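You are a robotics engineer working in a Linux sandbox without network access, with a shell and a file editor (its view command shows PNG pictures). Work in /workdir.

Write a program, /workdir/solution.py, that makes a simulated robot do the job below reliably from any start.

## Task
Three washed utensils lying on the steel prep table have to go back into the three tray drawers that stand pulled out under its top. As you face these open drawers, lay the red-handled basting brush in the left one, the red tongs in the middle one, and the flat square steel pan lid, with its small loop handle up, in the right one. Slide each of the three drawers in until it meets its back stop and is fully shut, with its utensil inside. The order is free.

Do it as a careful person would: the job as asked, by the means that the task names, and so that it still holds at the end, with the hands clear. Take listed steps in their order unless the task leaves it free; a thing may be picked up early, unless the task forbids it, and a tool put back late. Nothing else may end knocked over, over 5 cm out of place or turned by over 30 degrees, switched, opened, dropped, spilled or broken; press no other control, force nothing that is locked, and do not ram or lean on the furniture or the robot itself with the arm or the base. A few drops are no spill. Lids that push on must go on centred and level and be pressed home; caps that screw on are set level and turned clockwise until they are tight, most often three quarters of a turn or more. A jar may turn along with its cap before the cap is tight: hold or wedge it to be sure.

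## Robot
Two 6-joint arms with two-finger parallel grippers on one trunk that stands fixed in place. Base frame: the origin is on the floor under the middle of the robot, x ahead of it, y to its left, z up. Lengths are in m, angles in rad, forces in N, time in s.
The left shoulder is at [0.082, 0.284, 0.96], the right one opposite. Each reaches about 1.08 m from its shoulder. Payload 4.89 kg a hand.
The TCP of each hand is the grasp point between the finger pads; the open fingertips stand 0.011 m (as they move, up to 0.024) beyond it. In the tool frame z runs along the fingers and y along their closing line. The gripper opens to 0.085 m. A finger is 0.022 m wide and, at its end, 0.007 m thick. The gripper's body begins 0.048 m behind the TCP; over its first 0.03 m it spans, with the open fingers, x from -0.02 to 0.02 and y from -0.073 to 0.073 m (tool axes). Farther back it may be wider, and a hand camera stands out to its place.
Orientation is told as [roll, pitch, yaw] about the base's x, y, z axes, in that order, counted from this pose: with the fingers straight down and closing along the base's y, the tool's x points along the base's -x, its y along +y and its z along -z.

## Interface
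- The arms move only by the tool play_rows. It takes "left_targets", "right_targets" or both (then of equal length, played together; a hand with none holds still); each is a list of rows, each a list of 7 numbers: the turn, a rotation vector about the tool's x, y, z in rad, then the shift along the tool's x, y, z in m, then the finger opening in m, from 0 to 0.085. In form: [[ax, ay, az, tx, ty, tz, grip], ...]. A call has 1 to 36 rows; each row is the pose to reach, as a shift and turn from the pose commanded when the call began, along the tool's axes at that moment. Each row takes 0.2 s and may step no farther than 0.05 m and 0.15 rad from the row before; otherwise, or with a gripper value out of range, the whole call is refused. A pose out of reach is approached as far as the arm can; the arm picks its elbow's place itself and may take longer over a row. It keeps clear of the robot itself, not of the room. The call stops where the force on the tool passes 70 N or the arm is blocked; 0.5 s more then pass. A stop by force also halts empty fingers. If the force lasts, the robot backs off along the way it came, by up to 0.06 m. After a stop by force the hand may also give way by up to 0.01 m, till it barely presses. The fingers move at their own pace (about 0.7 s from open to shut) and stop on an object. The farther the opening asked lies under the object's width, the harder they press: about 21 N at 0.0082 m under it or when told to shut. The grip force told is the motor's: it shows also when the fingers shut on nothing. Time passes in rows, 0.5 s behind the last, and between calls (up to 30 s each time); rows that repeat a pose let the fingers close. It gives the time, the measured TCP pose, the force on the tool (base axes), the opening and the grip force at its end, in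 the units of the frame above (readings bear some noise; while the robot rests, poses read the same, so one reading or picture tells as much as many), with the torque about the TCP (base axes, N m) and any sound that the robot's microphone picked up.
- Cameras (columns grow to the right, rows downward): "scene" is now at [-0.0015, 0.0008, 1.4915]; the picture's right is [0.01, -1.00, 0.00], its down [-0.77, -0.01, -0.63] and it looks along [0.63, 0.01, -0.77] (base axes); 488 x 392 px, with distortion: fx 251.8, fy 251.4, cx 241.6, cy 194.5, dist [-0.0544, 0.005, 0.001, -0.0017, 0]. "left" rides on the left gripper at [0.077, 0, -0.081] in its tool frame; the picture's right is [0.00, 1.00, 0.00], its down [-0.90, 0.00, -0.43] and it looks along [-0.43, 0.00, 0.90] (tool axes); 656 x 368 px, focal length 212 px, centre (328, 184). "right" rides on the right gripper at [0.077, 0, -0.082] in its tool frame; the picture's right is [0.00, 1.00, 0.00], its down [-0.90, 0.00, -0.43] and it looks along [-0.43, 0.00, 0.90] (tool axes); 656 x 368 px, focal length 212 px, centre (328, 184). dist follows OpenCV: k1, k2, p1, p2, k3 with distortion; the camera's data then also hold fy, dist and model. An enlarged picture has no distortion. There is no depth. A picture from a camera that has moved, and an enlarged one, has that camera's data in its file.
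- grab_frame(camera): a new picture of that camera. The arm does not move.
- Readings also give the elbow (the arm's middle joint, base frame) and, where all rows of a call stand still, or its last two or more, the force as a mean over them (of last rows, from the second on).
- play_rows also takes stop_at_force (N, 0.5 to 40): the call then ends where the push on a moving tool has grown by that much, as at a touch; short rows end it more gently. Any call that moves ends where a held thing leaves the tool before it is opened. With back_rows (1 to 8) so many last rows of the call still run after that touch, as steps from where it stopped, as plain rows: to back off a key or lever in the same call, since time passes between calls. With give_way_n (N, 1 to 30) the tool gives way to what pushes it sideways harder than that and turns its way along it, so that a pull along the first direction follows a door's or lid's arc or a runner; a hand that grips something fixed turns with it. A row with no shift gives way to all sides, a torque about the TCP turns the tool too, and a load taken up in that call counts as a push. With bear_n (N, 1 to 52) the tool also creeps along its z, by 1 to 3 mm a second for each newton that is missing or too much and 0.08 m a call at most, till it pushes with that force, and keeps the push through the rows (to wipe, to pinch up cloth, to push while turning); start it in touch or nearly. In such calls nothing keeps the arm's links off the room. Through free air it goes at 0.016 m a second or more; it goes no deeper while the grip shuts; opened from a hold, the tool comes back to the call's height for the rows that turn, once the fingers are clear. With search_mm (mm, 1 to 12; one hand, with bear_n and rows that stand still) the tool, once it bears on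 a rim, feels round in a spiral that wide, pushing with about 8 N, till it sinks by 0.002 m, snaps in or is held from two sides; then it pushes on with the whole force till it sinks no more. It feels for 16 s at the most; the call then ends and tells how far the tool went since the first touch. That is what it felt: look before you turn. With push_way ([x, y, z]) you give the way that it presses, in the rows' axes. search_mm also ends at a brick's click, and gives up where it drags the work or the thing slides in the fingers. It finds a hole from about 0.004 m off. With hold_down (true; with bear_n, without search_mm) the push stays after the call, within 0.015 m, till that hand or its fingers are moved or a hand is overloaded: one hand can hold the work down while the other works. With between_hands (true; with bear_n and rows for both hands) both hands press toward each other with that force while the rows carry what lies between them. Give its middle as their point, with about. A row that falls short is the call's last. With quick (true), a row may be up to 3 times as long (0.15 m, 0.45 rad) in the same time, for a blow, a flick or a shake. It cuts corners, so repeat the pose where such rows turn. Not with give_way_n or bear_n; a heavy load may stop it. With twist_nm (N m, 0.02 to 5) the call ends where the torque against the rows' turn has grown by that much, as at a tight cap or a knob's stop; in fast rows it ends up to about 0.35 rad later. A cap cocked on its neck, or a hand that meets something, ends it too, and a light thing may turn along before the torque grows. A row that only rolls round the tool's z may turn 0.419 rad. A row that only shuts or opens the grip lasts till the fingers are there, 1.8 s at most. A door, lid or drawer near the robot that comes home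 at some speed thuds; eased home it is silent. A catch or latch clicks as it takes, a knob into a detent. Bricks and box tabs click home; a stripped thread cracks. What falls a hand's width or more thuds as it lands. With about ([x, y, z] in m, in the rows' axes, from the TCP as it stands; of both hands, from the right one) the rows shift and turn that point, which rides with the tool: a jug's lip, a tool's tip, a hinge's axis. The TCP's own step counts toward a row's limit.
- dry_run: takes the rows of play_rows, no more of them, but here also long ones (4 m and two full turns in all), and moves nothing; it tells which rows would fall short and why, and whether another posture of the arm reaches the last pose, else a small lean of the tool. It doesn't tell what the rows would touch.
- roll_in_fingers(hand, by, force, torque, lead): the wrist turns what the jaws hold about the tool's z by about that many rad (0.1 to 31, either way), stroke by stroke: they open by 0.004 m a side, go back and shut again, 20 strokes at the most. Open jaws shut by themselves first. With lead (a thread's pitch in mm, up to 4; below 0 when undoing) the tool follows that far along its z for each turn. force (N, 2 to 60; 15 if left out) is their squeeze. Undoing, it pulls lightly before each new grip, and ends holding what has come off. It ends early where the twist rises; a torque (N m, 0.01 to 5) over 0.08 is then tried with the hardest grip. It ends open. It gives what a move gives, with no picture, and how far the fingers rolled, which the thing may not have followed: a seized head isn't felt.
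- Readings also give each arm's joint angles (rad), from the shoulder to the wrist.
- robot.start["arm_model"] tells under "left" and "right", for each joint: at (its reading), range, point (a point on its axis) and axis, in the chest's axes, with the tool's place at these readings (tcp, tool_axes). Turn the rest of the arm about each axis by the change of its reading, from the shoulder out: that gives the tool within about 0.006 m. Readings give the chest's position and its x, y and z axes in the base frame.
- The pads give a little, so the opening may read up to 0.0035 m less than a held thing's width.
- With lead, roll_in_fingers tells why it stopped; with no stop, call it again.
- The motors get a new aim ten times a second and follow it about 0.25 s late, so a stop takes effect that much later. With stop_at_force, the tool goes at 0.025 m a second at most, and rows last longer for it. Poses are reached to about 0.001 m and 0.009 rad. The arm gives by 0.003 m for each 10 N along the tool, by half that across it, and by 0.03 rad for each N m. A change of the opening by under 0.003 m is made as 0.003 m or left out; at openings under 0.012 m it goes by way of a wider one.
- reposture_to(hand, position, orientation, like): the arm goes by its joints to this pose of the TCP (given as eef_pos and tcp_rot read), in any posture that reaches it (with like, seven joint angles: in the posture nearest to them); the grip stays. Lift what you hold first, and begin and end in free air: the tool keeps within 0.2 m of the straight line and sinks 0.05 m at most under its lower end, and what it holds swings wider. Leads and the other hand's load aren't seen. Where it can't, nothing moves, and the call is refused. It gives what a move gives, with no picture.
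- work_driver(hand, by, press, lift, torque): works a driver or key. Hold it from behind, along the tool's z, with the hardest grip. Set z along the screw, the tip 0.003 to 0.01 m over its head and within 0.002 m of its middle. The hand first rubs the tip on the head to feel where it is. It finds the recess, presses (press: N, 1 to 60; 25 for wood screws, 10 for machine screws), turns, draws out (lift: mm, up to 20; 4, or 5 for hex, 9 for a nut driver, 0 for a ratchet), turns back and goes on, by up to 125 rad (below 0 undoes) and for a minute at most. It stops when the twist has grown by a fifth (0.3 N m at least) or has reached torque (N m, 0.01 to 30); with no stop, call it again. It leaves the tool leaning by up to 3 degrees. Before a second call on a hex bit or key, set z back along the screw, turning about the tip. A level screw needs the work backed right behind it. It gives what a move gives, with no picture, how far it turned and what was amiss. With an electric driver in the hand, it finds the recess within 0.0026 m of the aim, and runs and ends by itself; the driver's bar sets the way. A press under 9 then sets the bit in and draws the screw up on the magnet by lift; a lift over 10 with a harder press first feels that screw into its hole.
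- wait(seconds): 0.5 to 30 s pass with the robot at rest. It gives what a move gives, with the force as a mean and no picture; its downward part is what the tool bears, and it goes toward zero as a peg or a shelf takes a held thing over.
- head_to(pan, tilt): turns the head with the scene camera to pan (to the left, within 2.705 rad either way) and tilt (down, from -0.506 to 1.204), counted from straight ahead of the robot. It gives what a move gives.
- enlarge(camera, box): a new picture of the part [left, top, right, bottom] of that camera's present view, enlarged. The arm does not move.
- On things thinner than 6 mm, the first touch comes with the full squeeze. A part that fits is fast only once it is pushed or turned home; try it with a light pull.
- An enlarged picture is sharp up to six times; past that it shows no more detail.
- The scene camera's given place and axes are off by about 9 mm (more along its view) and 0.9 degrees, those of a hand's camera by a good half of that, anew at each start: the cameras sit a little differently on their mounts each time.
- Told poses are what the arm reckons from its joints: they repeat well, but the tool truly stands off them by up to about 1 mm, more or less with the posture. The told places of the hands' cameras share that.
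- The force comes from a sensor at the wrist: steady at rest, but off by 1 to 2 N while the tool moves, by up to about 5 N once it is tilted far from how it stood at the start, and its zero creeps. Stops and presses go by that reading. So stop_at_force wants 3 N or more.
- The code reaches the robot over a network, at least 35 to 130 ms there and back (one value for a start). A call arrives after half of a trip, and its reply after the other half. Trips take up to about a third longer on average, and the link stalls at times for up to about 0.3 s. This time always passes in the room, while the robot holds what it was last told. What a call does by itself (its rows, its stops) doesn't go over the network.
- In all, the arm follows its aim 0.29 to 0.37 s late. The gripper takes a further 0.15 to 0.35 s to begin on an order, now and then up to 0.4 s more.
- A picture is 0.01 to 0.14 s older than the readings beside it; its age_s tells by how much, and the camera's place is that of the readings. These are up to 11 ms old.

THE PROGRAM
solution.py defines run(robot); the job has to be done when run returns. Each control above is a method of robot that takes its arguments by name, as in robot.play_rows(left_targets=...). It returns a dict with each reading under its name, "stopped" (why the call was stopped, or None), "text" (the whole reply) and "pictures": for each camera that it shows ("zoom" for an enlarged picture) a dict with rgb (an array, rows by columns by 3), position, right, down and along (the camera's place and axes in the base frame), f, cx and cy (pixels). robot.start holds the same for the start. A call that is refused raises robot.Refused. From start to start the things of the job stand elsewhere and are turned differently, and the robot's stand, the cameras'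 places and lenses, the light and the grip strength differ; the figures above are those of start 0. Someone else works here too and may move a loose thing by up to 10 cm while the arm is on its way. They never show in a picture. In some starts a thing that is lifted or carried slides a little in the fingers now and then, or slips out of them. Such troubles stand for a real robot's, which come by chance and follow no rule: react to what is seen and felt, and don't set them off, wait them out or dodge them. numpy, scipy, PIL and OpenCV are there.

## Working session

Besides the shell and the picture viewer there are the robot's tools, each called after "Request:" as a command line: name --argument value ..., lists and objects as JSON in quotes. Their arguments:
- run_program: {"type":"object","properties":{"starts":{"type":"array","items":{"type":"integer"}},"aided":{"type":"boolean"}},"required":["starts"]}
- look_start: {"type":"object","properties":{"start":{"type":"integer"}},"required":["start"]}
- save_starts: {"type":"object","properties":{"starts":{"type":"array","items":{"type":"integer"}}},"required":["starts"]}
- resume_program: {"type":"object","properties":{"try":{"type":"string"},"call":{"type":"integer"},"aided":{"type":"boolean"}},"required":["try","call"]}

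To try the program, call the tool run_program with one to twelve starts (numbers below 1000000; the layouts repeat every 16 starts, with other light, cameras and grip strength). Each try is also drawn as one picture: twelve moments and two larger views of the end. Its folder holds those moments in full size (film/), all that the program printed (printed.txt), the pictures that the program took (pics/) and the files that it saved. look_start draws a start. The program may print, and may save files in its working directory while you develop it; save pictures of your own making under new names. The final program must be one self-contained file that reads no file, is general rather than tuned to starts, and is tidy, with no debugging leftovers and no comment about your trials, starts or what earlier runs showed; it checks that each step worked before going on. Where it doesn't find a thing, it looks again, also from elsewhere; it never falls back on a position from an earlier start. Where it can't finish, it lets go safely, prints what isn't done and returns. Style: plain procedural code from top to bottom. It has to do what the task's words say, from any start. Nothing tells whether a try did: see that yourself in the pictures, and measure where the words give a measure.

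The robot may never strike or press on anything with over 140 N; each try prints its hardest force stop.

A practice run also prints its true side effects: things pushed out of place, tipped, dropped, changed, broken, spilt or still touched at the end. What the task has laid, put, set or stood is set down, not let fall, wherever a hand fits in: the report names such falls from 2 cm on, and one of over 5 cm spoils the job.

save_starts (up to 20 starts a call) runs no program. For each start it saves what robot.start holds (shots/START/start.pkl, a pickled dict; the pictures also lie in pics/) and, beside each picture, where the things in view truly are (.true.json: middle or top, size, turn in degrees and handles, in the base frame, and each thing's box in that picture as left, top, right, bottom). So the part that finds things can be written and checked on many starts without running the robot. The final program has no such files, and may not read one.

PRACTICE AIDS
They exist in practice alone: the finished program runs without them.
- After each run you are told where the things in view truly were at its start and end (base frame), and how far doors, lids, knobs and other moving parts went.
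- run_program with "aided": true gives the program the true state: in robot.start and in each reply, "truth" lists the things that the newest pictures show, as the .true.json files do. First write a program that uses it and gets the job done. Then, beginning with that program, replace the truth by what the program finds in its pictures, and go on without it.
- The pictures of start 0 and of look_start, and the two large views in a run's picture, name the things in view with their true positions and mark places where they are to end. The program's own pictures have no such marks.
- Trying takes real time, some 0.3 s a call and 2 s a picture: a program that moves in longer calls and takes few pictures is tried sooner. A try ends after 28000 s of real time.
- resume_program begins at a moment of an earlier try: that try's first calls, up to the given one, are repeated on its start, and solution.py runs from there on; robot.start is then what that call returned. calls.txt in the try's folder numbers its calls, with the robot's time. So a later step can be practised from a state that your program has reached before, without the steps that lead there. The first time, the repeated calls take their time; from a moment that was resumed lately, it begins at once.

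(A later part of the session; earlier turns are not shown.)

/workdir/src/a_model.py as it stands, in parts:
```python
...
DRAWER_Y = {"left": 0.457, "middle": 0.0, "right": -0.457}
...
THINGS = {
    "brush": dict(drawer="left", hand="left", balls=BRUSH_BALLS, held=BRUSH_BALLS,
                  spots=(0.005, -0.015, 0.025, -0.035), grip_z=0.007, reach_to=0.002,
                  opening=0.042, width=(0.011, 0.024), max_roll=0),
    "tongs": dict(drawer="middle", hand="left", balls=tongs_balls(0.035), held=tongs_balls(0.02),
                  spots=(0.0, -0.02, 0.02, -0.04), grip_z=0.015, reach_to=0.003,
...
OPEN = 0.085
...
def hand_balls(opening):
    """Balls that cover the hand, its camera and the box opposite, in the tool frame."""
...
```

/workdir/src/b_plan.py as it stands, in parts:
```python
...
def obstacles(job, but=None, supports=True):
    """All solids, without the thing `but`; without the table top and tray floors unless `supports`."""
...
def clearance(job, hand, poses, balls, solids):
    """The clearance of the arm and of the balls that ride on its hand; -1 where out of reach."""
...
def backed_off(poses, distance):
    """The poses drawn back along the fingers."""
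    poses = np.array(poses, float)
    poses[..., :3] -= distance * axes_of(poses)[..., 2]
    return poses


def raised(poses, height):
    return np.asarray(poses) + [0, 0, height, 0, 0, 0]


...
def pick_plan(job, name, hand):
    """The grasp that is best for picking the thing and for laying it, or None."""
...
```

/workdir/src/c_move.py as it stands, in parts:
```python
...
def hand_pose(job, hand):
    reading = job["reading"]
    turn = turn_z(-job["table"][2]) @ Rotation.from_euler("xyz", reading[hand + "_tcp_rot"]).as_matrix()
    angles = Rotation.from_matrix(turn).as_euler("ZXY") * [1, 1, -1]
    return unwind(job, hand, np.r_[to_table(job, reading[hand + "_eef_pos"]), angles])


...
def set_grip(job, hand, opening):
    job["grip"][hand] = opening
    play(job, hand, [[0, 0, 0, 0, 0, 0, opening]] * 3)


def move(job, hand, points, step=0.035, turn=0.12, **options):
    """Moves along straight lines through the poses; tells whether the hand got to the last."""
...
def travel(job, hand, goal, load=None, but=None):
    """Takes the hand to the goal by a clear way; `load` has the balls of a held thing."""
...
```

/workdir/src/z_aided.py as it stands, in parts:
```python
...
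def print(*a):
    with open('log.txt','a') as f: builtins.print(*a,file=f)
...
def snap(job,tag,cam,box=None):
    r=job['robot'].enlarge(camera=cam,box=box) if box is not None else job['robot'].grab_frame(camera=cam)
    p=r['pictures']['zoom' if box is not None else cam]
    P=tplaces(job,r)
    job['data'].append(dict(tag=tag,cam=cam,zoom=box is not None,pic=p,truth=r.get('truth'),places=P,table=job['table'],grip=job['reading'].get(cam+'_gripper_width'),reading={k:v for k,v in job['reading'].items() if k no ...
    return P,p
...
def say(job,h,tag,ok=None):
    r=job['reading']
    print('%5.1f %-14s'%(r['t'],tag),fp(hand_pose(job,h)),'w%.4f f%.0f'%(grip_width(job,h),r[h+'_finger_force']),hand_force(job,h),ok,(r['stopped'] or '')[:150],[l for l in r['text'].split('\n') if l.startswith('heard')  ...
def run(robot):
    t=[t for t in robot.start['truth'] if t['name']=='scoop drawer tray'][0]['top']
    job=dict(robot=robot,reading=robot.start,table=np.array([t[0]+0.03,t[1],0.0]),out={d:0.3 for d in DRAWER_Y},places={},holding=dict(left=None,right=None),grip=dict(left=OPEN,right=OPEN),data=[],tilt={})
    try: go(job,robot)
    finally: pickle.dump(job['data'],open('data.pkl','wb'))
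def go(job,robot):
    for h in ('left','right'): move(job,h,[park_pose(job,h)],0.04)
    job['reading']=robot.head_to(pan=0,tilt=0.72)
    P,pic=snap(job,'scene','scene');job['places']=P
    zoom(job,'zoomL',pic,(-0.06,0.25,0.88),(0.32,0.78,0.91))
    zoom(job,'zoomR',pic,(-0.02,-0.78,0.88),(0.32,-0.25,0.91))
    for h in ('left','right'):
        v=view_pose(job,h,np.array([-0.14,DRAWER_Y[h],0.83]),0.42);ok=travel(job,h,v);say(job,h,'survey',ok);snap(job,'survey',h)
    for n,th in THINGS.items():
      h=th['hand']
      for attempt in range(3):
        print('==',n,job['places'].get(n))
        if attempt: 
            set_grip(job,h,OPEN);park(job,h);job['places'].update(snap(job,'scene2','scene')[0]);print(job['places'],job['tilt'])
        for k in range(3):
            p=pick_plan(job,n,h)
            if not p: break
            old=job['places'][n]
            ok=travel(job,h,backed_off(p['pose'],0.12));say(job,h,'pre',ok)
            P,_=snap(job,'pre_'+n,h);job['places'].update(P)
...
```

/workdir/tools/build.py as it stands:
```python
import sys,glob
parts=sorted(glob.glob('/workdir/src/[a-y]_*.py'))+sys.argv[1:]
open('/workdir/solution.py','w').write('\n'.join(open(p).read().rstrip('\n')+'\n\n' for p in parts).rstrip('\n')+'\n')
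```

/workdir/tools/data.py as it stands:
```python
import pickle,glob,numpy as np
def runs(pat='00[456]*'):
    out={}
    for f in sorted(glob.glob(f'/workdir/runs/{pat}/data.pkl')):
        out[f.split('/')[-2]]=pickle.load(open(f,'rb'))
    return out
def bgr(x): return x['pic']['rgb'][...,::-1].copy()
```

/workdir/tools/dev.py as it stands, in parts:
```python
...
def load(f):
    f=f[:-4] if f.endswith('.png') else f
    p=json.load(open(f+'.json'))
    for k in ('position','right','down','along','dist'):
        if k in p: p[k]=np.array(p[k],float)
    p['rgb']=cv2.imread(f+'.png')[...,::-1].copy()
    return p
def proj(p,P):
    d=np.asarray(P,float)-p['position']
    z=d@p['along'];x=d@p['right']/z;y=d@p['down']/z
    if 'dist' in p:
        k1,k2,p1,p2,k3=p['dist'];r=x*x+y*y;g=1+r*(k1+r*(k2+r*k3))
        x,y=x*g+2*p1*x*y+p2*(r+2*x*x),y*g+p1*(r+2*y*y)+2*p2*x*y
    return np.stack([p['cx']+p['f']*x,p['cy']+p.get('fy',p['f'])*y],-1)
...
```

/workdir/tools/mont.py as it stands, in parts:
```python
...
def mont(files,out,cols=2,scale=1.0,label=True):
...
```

View /workdir/views/m1.png

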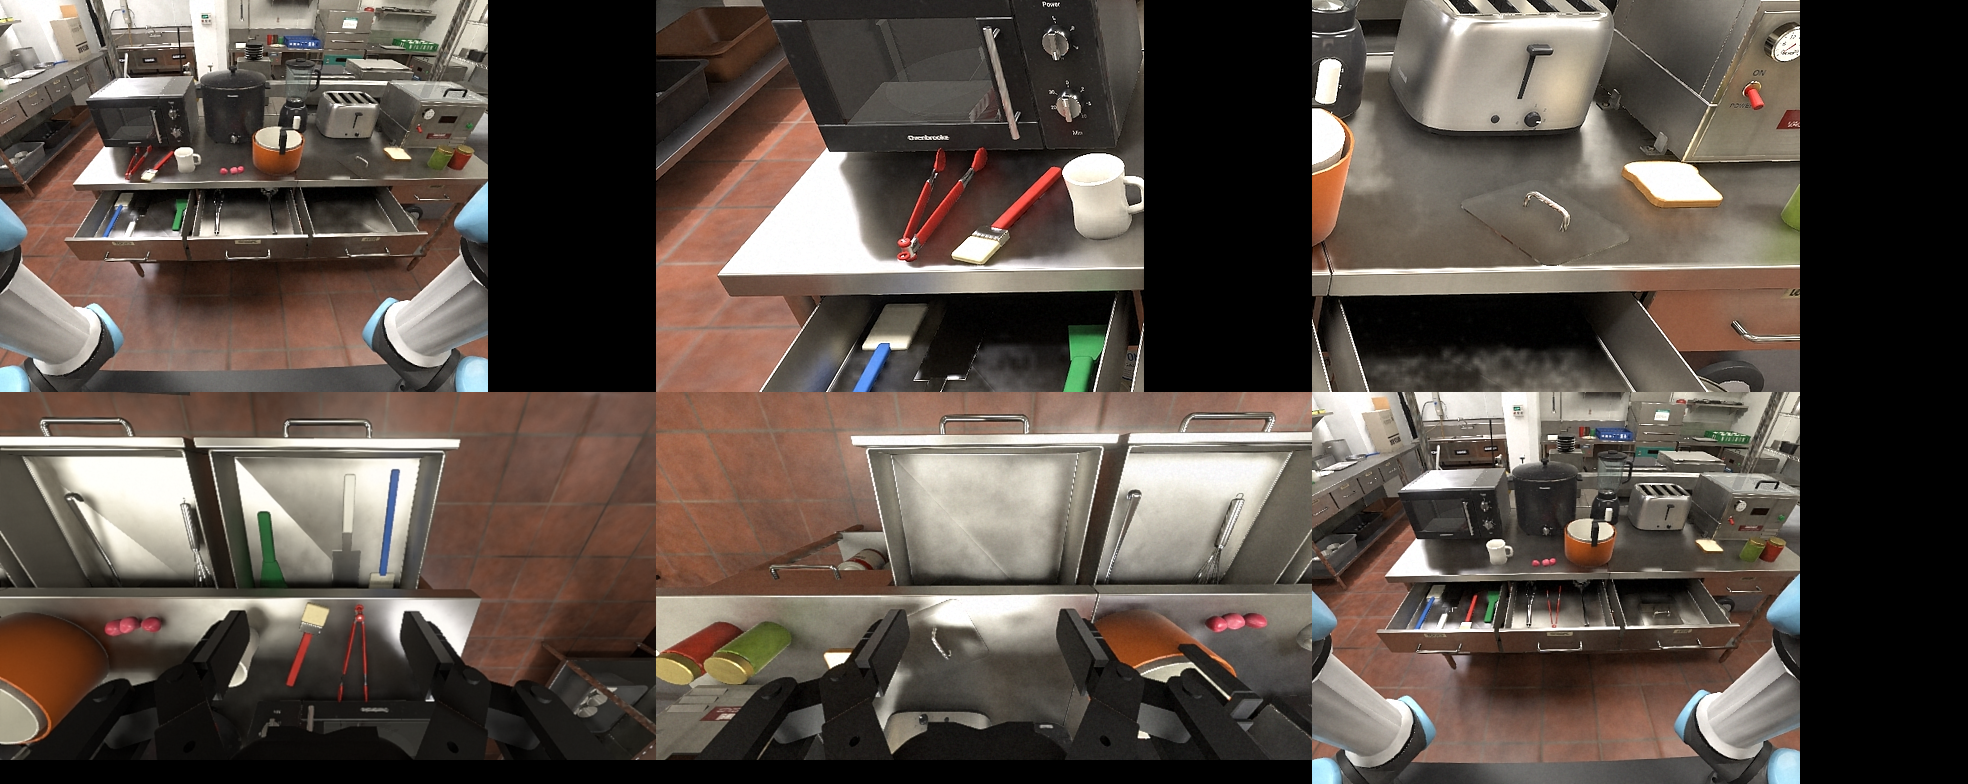

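View /workdir/views/m2.png

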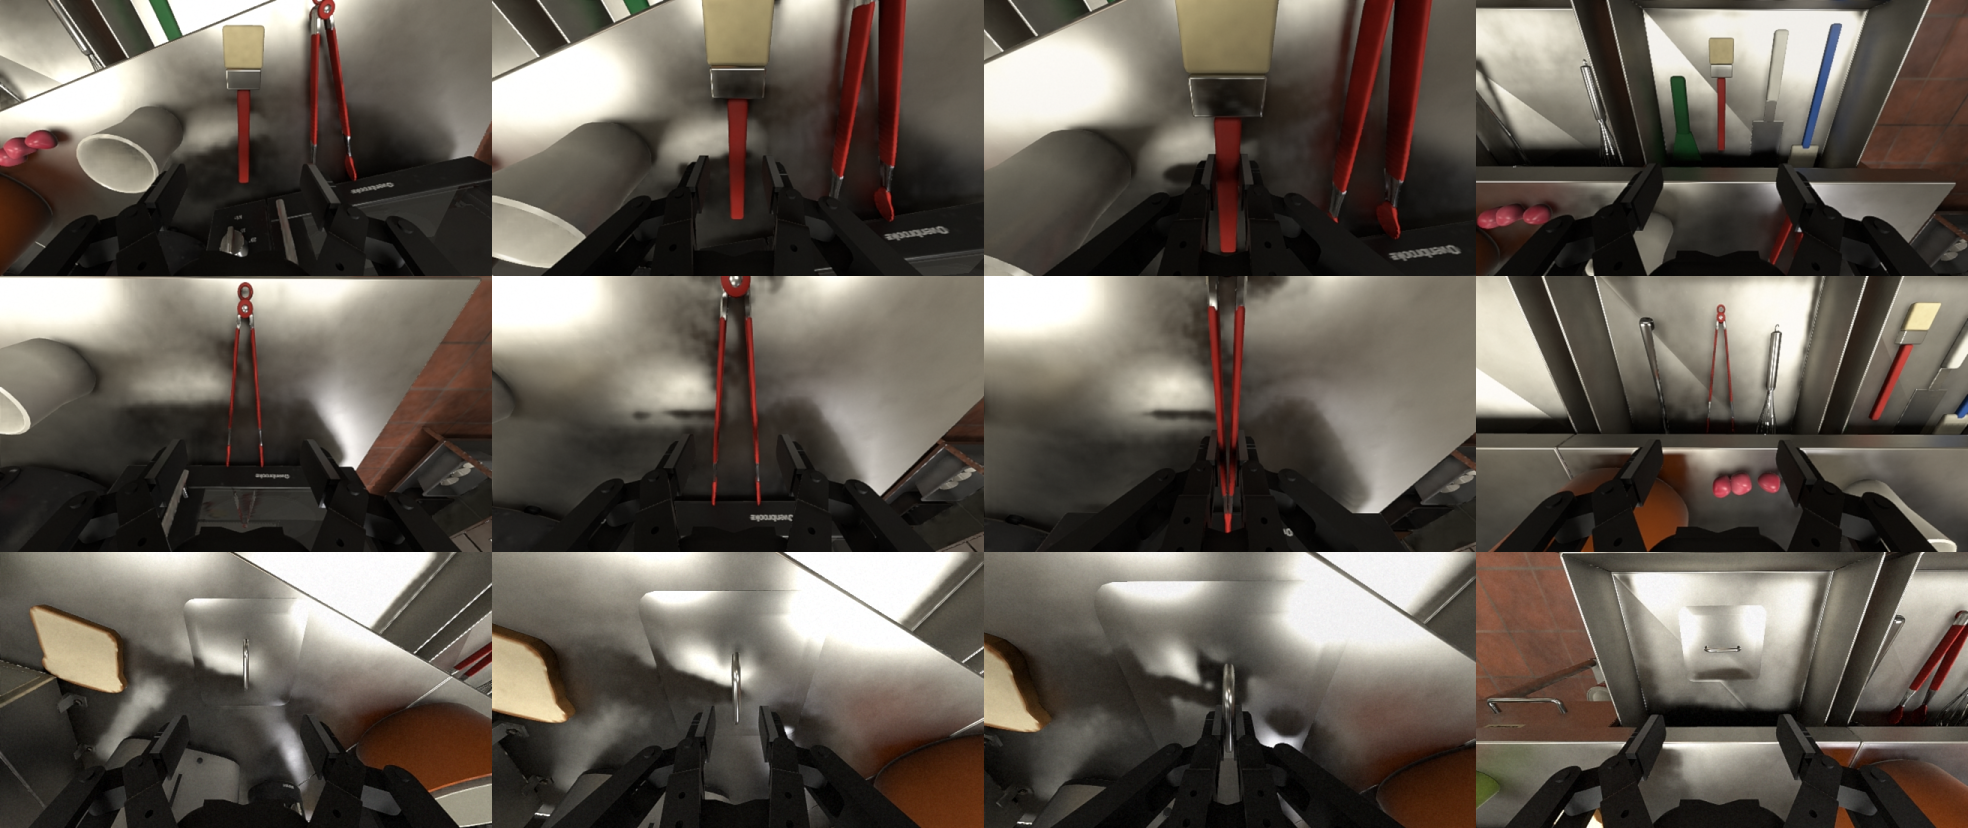

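```bash
cd /workdir; head -40 runs/005_start4/log.txt | cut -c1-260; echo; head -40 runs/005_start4/calls.txt | cut -c1-220
```

```text
 10.9 survey         [-0.147 0.457 1.160|  -0   0  -0] w0.0852 f0 [ 0.3  0.3 -0.5] True  
 15.1 survey         [-0.148 -0.456 1.162|   0   0   0] w0.0852 f0 [-0.3  0.2 -0.1] True  
== brush [0.073 0.376 0.88  0.052]
 18.0 pre            [0.033 0.374 1.027|   3  -0  10] w0.0852 f0 [ 0.5  0.4 -0.1] True  
 19.9 near           [0.047 0.376 0.947|   3  -0  10] w0.0423 f0 [0.3 0.3 0.3] True  
 22.4 down           [0.054 0.375 0.907|   3   0  10] w0.0423 f0 [0.8 0.5 0.2] True  
 24.6 shut           [0.054 0.375 0.907|   3   0  10] w0.0180 f32 [0.3 0.3 0.6] None  
 26.0 lift           [0.054 0.375 0.928|   3  -0  10] w0.0180 f31 [ 0.5  0.5 -1.7] True  
[0.073 0.375 0.899 0.052] {'brush': 1, 'tongs': 0, 'lid': 0}
 31.3 over           [-0.140 0.371 0.922|  30  -0  10] w0.0000 f24 [ 0.2  0.2 -0.1] False stopped in row 23 (left hand): the held thing left the tool; the commanded pose is now the measured one ['heard: thud']
[-0.124  0.372  0.719  0.349] {'brush': 0, 'tongs': 0, 'lid': 0}
LOST? low a turn about the tool's z of: [3.316, -2.618]
chest position: [0.0001, -0.0001, 0.9602]
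chest axes: [[1.0, 0.0, 0.0], [0.0, 1.0, 0.0], [0.0, 0.0, 1.0]]
head pan, tilt: [0.0, 0.721]
heard: thud
stopped in row 23 (left hand): the held thing left the tool; the commanded pose is now the measured one
== brush [0.073 0.376 0.88  0.052]
{'brush': array([-0.124,  0.372,  0.719,  0.349]), 'tongs': array([0.099, 0.533, 0.88 , 0.314]), 'lid': array([ 0.141, -0.525,  0.88 , -1.606])} {'brush': 0, 'tongs': 0, 'lid': 0}
 42.7 pre            [-0.121 0.373 0.864|  20   0   0] w0.0848 f0 [ 0.2  0.3 -0.3] True  
 45.1 near           [-0.119 0.373 0.786|  20   0   0] w0.0420 f0 [ 0.1  0.  -0.1] True  
 47.7 down           [-0.119 0.374 0.745|  20  -0  -0] w0.0420 f0 [0.  0.3 0.1] True  
 49.7 shut           [-0.120 0.374 0.745|  20  -0  -0] w0.0180 f32 [-0.1  0.1 -0.1] None  
 51.1 lift           [-0.120 0.374 0.765|  20   0  -0] w0.0180 f32 [ 0.   0.  -1.8] True  
[-0.124  0.372  0.729  0.349] {'brush': 3, 'tongs': 0, 'lid': 0}
 54.6 over           [-0.135 0.397 0.917|  40  -0   0] w0.0180 f32 [ 0.5  0.  -2. ] True  
[-0.139  0.394  0.881  0.698] {'brush': 3, 'tongs': 0, 'lid': 0}
 60.9 gate           [-0.135 0.397 0.787|  40  -0  -0] w0.0180 f32 [ 0.   0.3 -1.3] True  
 63.2 above          [-0.100 0.396 0.786|  10   0   0] w0.0180 f32 [-0.2  0.3 -1.5] True  
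[-0.105  0.395  0.749  0.175] {'brush': 3, 'tongs': 0, 'lid': 0}
 66.4 set 0.0039     [-0.100 0.397 0.749|  10   0   1] w0.0180 f32 [ 0.1  0.2 -1.2] False stopped in row 12 (left hand): the force on the tool changed by as much as was asked; the commanded pose now lies on the row's line, as far along as t 
[-0.104  0.396  0.719  0.175] {'brush': 1, 'tongs': 0, 'lid': 0}
 68.3 open           [-0.101 0.398 0.750|  10   0  -0] w0.0423 f0 [ 0.3  0.2 -0.2] None  
 71.8 out            [-0.135 0.397 0.917|  40  -0  -0] w0.0423 f0 [ 0.1  0.4 -0.9] True  
 73.8 check          [-0.095 0.397 0.991|   0   0  -0] w0.0852 f0 [ 0.3  0.  -0.8] True  
IN [-0.104  0.396  0.719  0.175] {'brush': 0, 'tongs': 0, 'lid': 0}
== tongs [0.099 0.533 0.88  0.314]
 76.7 pre            [0.044 0.515 1.018|  18  -0  25] w0.0852 f0 [ 1.2  0.  -0.1] True  
 78.6 near           [0.077 0.525 0.947|  18  -0  25] w0.0644 f0 [1.  0.7 0.5] True  
 81.2 down           [0.093 0.531 0.909|  18   0  25] w0.0644 f0 [0.9 0.1 0.5] True  

1 3.0 s play_rows
2 6.7 s play_rows
3 7.9 s head_to
4 8.0 s grab_frame
5 8.1 s enlarge
6 8.2 s enlarge
7 10.9 s play_rows
8 11.0 s grab_frame
9 15.1 s play_rows
10 15.2 s grab_frame
11 18.0 s play_rows
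12 18.1 s grab_frame
13 19.9 s play_rows
14 20.0 s grab_frame
15 22.4 s play_rows
16 24.6 s play_rows
17 26.0 s play_rows
18 26.1 s grab_frame
19 31.3 s play_rows
20 31.4 s grab_frame
21 31.5 s grab_frame
22 32.7 s play_rows
23 35.1 s play_rows
24 38.2 s play_rows
25 38.3 s grab_frame
26 42.7 s play_rows
27 42.8 s grab_frame
28 45.1 s play_rows
29 45.2 s grab_frame
30 47.7 s play_rows
31 49.7 s play_rows
32 51.1 s play_rows
33 51.2 s grab_frame
34 54.6 s play_rows
35 54.7 s grab_frame
36 60.9 s play_rows
37 63.2 s play_rows
38 63.3 s grab_frame
39 66.4 s play_rows
40 66.5 s grab_frame
```

```bash
cd /workdir; for r in runs/00[456]*/; do echo $r $(python3 - <<E
import re
L=open('$r/log.txt').read().split('\n')
o=[]
for l in L:
    m=re.search(r"\{'brush': (\S+), 'tongs': (\S+), 'lid': (\S+)\}",l)
    if m: o.append('/'.join(m.groups()).replace('0/0/0','.'))
print(' '.join(o))
E
); done
```

```text
runs/004_start0/
runs/005_start14/ . 3/0/0 2/0/0 1/0/0 . . 0/7/0 0/8/0 . . . . . . .
runs/005_start15/ . 13/0/0 13/0/0 . . . 0/23/0 0/23/0 . . 0/0/1 . 0/0/1 . .
runs/005_start2/ . . . . . . 0/6/0 0/6/0 . . . 0/0/1 0/0/1 . .
runs/005_start4/ 1/0/0 . . 3/0/0 3/0/0 3/0/0 1/0/0 . . 0/8/0 0/8/0 . . . 0/0/1 . . .
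runs/005_start7/ . 8/0/0 6/0/0 . . . 0/8/0 0/12/0 . . . . 0/0/1 . .
runs/005_start8/ . 2/0/0 3/0/0 . . 0/1/0 0/4/0 0/4/0 . . 0/0/1 . 0/0/1 . .
runs/006_start1/ . . . . . . . . . . . . . . .
runs/006_start10/ 1/0/0 . . . . 0/6/0 0/1/0 0/1/0 . . 0/0/1 . . . .
runs/006_start11/ . . . . . . 0/8/0 0/8/0 . . . . . . .
runs/006_start12/ . 4/0/0 4/0/0 1/0/0 . . 0/2/0 0/1/0 . . . . . . .
runs/006_start13/ . . . . . 0/1/0 . . . . . . . . .
runs/006_start3/ . . . . . . 0/8/0 0/8/0 . . . . . . .
runs/006_start5/ . 1. 9/0/0 . . . 0/8/0 0/13/0 . . . . . . .
runs/006_start6/ . . . . . 0/1/0 0/8/0 0/8/0 . . 0/0/1 0/0/1 . . .
runs/006_start9/ . . . . . . 0/8/0 0/8/0 . . . . . . .Traceback (most recent call last):
  File "<stdin>", line 2, in <module>
FileNotFoundError: [Errno 2] No such file or directory: 'runs/004_start0//log.txt'
```

```bash
cd /workdir; python3 - <<'E'
s=open('src/z_aided.py').read()
i=s.index('def run(robot)')
s=s[:i]+'''
def run(robot):
    t=np.array([0.88-0.03,0,0])
    import json
    job=dict(robot=robot,reading=robot.start,table=TABLE,out={d:0.3 for d in DRAWER_Y},places={},holding=dict(left=None,right=None),grip=dict(left=OPEN,right=OPEN),data=[],tilt={})
    job['reading']=robot.wait(seconds=0.5)
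    job['places']=snap(job,'scene','scene')[0];print(job['places'])
    n='brush';h='left';th=THINGS[n]
    p=pick_plan(job,n,h)
    ok=travel(job,h,backed_off(p['pose'],0.12));say(job,h,'pre',ok)
    job['grip'][h]=th['opening']
    ok=move(job,h,[backed_off(p['pose'],0.04)],0.02);say(job,h,'near',ok)
    ok=move(job,h,[p['pose']],0.005,stop_at_force=5);say(job,h,'down',ok)
    set_grip(job,h,0);say(job,h,'shut');job['holding'][h]=n
    ok=move(job,h,[raised(p['pose'],0.04)],0.007);say(job,h,'lift',ok)
    spot=p['lay'][3].copy();spot[0]=-0.05;spot[1]=0.457-0.035;spot[3]=0
    ok=move(job,h,[raised(spot,0.04)],0.01,0.07);say(job,h,'above',ok)
    ok=move(job,h,[raised(spot,-0.006)],0.004,stop_at_force=6);say(job,h,'set',ok)
    set_grip(job,h,th['opening']);job['holding'][h]=None;say(job,h,'open')
    ok=move(job,h,[hand_pose(job,h)+[-0.02,0,0.04,0,0,0]],0.01)
    ok=move(job,h,[hand_pose(job,h)+[-0.08,0,0.0,0,0,0]],0.01)
    ok=move(job,h,[hand_pose(job,h)+[0,0,0.15,0,0,0]],0.02)
    print(snap(job,'scene','scene')[0])
'''
import pickle
d=pickle.load(open('runs/005_start4/data.pkl','rb'))
s=s.replace('TABLE,','np.array(%r),'%[float(v) for v in d[0]['table']])
open('src/z_test.py','w').write(s)
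E
python3 tools/build.py src/z_test.py; python3 - <<'E'
import sys;sys.path.insert(0,'/workdir');import solution as S,numpy as np,pickle,builtins
d=pickle.load(open('/workdir/runs/005_start4/data.pkl','rb'))
job=dict(table=d[0]['table'],out={k:0.3 for k in S.DRAWER_Y},places={})
for x in (-0.05,-0.06,-0.07,-0.08):
  p=np.array([x,0.422,0.745,0,0,0]);builtins.print(x,S.clearance(job,'left',np.array([p,S.raised(p,0.04)]),S.hand_balls(0.042),np.vstack([S.obstacles(job,supports=False),S.TABLE_SOLID])))
E
```

```text
-0.05 [-0.013 -0.013]
-0.06 [-0.003 -0.003]
-0.07 [0.007 0.007]
-0.08 [0.017 0.017]
```

```bash
cd /workdir; sed -i 's/spot\[0\]=-0.05;spot\[1\]=0.457-0.035/spot[0]=-0.085;spot[1]=0.438/' src/z_test.py; python3 tools/build.py src/z_test.py
```

```text
(no output)
```

Request:
resume_program --try "005_start4" --call 25 --aided true

```text
start 4: the program ran to its end; ended at 67 s after 14 calls; force stops 0; side effects: none; picture: runs/007_start4/film.png
truly, at the start (base frame, m): basting brush middle [1.003, 0.454, 0.887], turned 3.0 degrees; tool drawer tray top [0.9, 0.535, 0.719], turned -90.0 degrees; tool drawer middle [0.804, 0.535, 0.753], slid to 0.3 (shut 0.0, open 0.368); tongs middle [1.044, 0.63, 0.895], turned 18.0 degrees; scoop drawer tray top [0.9, 0.078, 0.719], turned -90.0 degrees; scoop drawer middle [0.804, 0.078, 0.753], slid to 0.3 (shut 0.0, open 0.368); sixth-size pan lid middle [1.071, -0.447, 0.898], turned -92.0 degrees; lid drawer tray top [0.9, -0.379, 0.719], turned -90.0 degrees; lid drawer middle [0.804, -0.379, 0.753], slid to 0.3 (shut 0.0, open 0.368)
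truly, at the end (base frame, m): basting brush middle [0.841, 0.515, 0.726], turned 0.0 degrees; tool drawer tray top [0.9, 0.535, 0.719], turned -90.0 degrees; tool drawer middle [0.804, 0.535, 0.753], slid to 0.3 (shut 0.0, open 0.368); tongs middle [1.044, 0.63, 0.895], turned 18.0 degrees; scoop drawer tray top [0.9, 0.078, 0.719], turned -90.0 degrees; scoop drawer middle [0.804, 0.078, 0.753], slid to 0.3 (shut 0.0, open 0.368); sixth-size pan lid middle [1.071, -0.447, 0.898], turned -92.0 degrees; lid drawer tray top [0.9, -0.379, 0.719], turned -90.0 degrees; lid drawer middle [0.804, -0.379, 0.753], slid to 0.3 (shut 0.0, open 0.368); turner middle [0.885, 0.585, 0.728], turned 0.0 degrees; scraper middle [0.89, 0.385, 0.729], turned 0.0 degrees; spatula middle [0.87, 0.685, 0.725], turned 0.0 degrees; mug middle [1.03, 0.334, 0.926], turned -90.0 degrees; spinner crank middle [0.985, -0.113, 1.114], turned to -0.0 degrees (shut 0.0, open 360.0); whisk middle [0.9, 0.208, 0.746], turned 0.0 degrees; wet radish middle [0.988, 0.174, 0.893], turned -90.0 degrees
truly, parts that move: tool drawer slides from 0 (shut) to 368 (open) mm: 300 at the start, 300 to 300 on the way, 300 at the end; scoop drawer slides from 0 (shut) to 368 (open) mm: 300 at the start, 300 to 300 on the way, 300 at the end; lid drawer slides from 0 (shut) to 368 (open) mm: 300 at the start, 300 to 300 on the way, 300 at the end; spinner crank turns from 0 (shut) to 360 (open) degrees: -0 at the start, -0 to -0 on the way, -0 at the end; microwave timer dial turns from 0 (shut) to 300 (open) degrees: 0 at the start, 0 to 0 on the way, 0 at the end; microwave power dial turns from 0 (shut) to 180 (open) degrees: 180 at the start, 180 to 180 on the way, 180 at the end; microwave door turns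 from 0 (shut) to 100 (open) degrees: 0 at the start, 0 to 0 on the way, 0 at the end
```

```bash
cd /workdir; cat runs/007_start4/log.txt | cut -c1-170; sed -i 's/spot\[0\]=-0.085;spot\[1\]=0.438/spot[0]=-0.10;spot[1]=0.397/' src/z_test.py; python3 tools/build.py src/z_test.py
```

```text
{'brush': array([-0.124,  0.372,  0.719,  0.349]), 'tongs': array([0.099, 0.533, 0.88 , 0.314]), 'lid': array([ 0.141, -0.525,  0.88 , -1.606])}
 44.1 pre            [-0.119 0.374 0.866|  20   0   0] w0.0848 f0 [0. 0. 0.] True  
 46.5 near           [-0.119 0.374 0.786|  20   0  -0] w0.0420 f0 [ 0.3 -0.2  0. ] True  
 49.1 down           [-0.119 0.374 0.746|  20   0  -0] w0.0420 f0 [ 0.2  0.2 -0.5] True  
 50.9 shut           [-0.119 0.374 0.745|  20   0  -0] w0.0180 f32 [ 0.  -0.1 -0.3] None  
 52.8 lift           [-0.120 0.374 0.785|  20  -0   0] w0.0180 f32 [ 0.3  0.  -1.5] True  
 55.2 above          [-0.085 0.439 0.785|   0  -0  -0] w0.0180 f32 [ 0.1  0.  -2.1] True  
 58.2 set            [-0.085 0.437 0.749|   0  -0   0] w0.0180 f33 [-0.1  0.2 -1.3] False stopped in row 12 (left hand): the force on the tool changed by as much as was a
 60.2 open           [-0.084 0.438 0.750|   0  -0   0] w0.0423 f0 [ 0.   0.4 -0.3] None  
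{'brush': array([-0.089,  0.437,  0.719,  0.   ]), 'tongs': array([0.099, 0.533, 0.88 , 0.314]), 'lid': array([ 0.141, -0.525,  0.88 , -1.606])}
```

Request:
resume_program --try "005_start4" --call 25 --aided true

```text
start 4: the program ran to its end; ended at 67 s after 14 calls; force stops 0; side effects: basting brush was dropped, not set down; basting brush was let fall 16 cm into its place; picture: runs/008_start4/film.png
truly, at the start (base frame, m): basting brush middle [1.003, 0.454, 0.887], turned 3.0 degrees; tool drawer tray top [0.9, 0.535, 0.719], turned -90.0 degrees; tool drawer middle [0.804, 0.535, 0.753], slid to 0.3 (shut 0.0, open 0.368); tongs middle [1.044, 0.63, 0.895], turned 18.0 degrees; scoop drawer tray top [0.9, 0.078, 0.719], turned -90.0 degrees; scoop drawer middle [0.804, 0.078, 0.753], slid to 0.3 (shut 0.0, open 0.368); sixth-size pan lid middle [1.071, -0.447, 0.898], turned -92.0 degrees; lid drawer tray top [0.9, -0.379, 0.719], turned -90.0 degrees; lid drawer middle [0.804, -0.379, 0.753], slid to 0.3 (shut 0.0, open 0.368)
truly, at the end (base frame, m): basting brush middle [0.826, 0.475, 0.726], turned 0.0 degrees; tool drawer tray top [0.9, 0.535, 0.719], turned -90.0 degrees; tool drawer middle [0.804, 0.535, 0.753], slid to 0.3 (shut 0.0, open 0.368); tongs middle [1.044, 0.63, 0.895], turned 18.0 degrees; scoop drawer tray top [0.9, 0.078, 0.719], turned -90.0 degrees; scoop drawer middle [0.804, 0.078, 0.753], slid to 0.3 (shut 0.0, open 0.368); sixth-size pan lid middle [1.071, -0.447, 0.898], turned -92.0 degrees; lid drawer tray top [0.9, -0.379, 0.719], turned -90.0 degrees; lid drawer middle [0.804, -0.379, 0.753], slid to 0.3 (shut 0.0, open 0.368); turner middle [0.885, 0.585, 0.728], turned 0.0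 degrees; scraper middle [0.89, 0.385, 0.729], turned 0.0 degrees; mug middle [1.03, 0.334, 0.926], turned -90.0 degrees; spinner crank middle [0.985, -0.113, 1.114], turned to -0.0 degrees (shut 0.0, open 360.0); spatula middle [0.87, 0.685, 0.725], turned 0.0 degrees; whisk middle [0.9, 0.208, 0.746], turned 0.0 degrees; wet radish middle [0.988, 0.174, 0.893], turned -90.0 degrees
truly, parts that move: tool drawer slides from 0 (shut) to 368 (open) mm: 300 at the start, 300 to 300 on the way, 300 at the end; scoop drawer slides from 0 (shut) to 368 (open) mm: 300 at the start, 300 to 300 on the way, 300 at the end; lid drawer slides from 0 (shut) to 368 (open) mm: 300 at the start, 300 to 300 on the way, 300 at the end; spinner crank turns from 0 (shut) to 360 (open) degrees: -0 at the start, -0 to -0 on the way, -0 at the end; microwave timer dial turns from 0 (shut) to 300 (open) degrees: 0 at the start, 0 to 0 on the way, 0 at the end; microwave power dial turns from 0 (shut) to 180 (open) degrees: 180 at the start, 180 to 180 on the way, 180 at the end; microwave door turns from 0 (shut) to 100 (open) degrees: 0 at the start, 0 to 0 on the way, 0 at the end
```

```bash
cd /workdir
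rm src/z_test.py; cd tools; python3 - <<'E'
from data import *;from mont import mont
import cv2
R=runs()
ims=[]
for k,d in R.items():
    x=[x for x in d if x['tag']=='zoomR'][0];ims.append(bgr(x)[110:330])
mont(ims,'../views/m1.png',4,1.0)
ims=[]
for k,d in R.items():
    x=[x for x in d if x['tag']=='pre_lid'][0];ims.append(bgr(x)[:300,90:570])
mont(ims,'../views/m2.png',4,1.0)
E
```

```text
(no output)
```

View /workdir/views/m1.png

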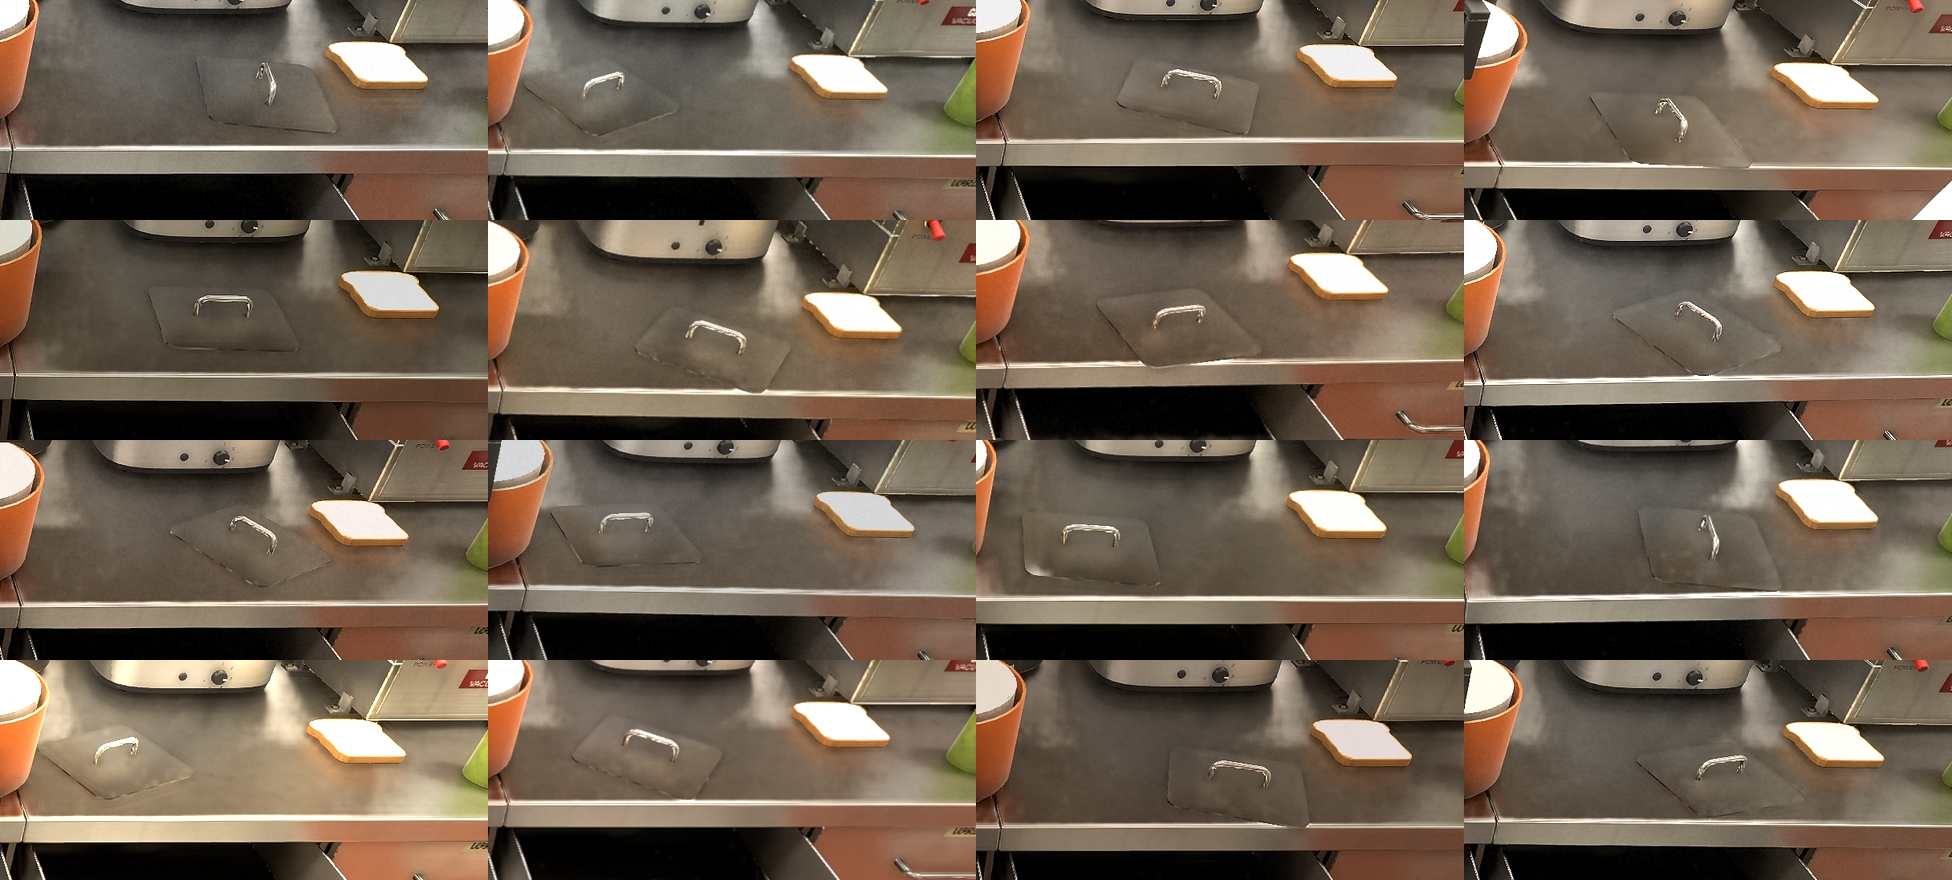

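View /workdir/views/m2.png

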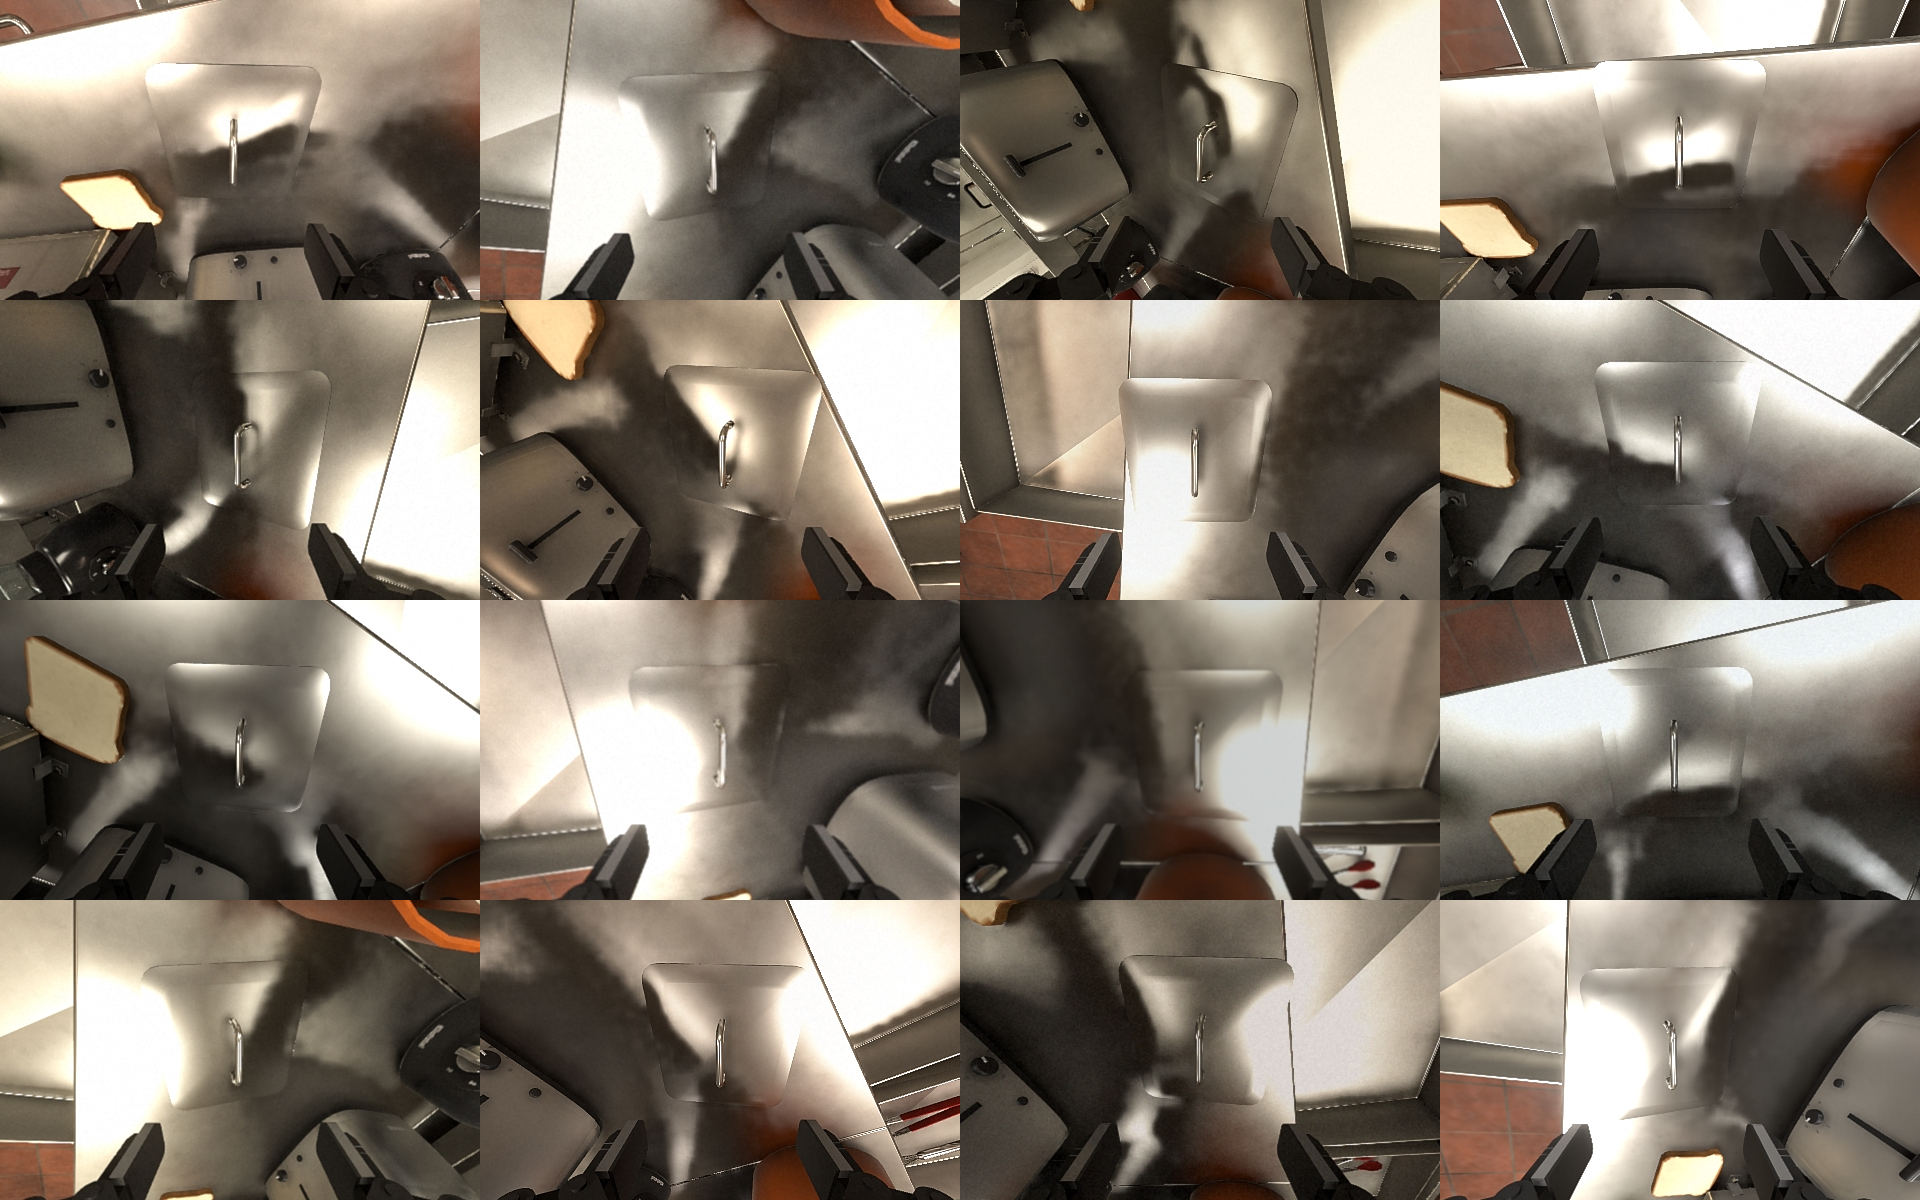

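```bash
cd /workdir/tools; cat >> data.py <<'E'
import cv2,dev
def local(x,name,z,xr=(-0.14,0.18),yr=(-0.06,0.06),res=0.0004):
    pl=x['places'][name];c,s=np.cos(pl[3]),np.sin(pl[3])
    X,Y=np.meshgrid(np.arange(xr[0],xr[1],res),np.arange(yr[1],yr[0],-res))
    P=np.stack([x['table'][0]+pl[0]+c*X-s*Y,x['table'][1]+pl[1]+s*X+c*Y,np.full_like(X,pl[2]+z)],-1)
    uv=dev.proj(x['pic'],P).astype(np.float32)
    im=cv2.remap(bgr(x),uv[...,0],uv[...,1],cv2.INTER_CUBIC)
    for a in np.arange(np.ceil(xr[0]/.02)*.02,xr[1],.02):
        k=int(round((a-xr[0])/res));im[::5,k:k+1]=(0,255,0);cv2.putText(im,'%d'%round(a*1000),(k-12,10),0,.35,(0,255,255),1)
    for a in np.arange(np.ceil(yr[0]/.02)*.02,yr[1],.02):
        k=int(round((yr[1]-a)/res));im[k:k+1,::5]=(0,255,0)
    return im
def get(d,tag): return [x for x in d if x['tag']==tag][-1]
E
python3 - <<'E'
from data import *;from mont import mont
R=runs()
ims=[]
for k in ('006_start1','006_start13'):
    ims+=[local(get(R[k],'pre_brush'),'brush',0.012),local(get(R[k],'pre_tongs'),'tongs',0.022)]
ims+=[local(get(R['006_start1'],'zoomL'),'brush',0.010),local(get(R['006_start3'],'zoomL'),'tongs',0.015)]
ims+=[local(get(R['006_start13'],'pre_lid'),'lid',0.031),local(get(R['006_start13'],'check_tongs'),'tongs',0.02)]
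mont(ims,'../views/m1.png',2,1.0)
ims=[local(get(R[k],t),'lid',0.004,(-.11,.11),(-.11,.11),0.0005) for k in ('006_start10','005_start8','005_start7','005_start4') for t in ('pre_lid','check_lid')]
mont(ims,'../views/m2.png',4,1.0)
E
```

```text
(no output)
```

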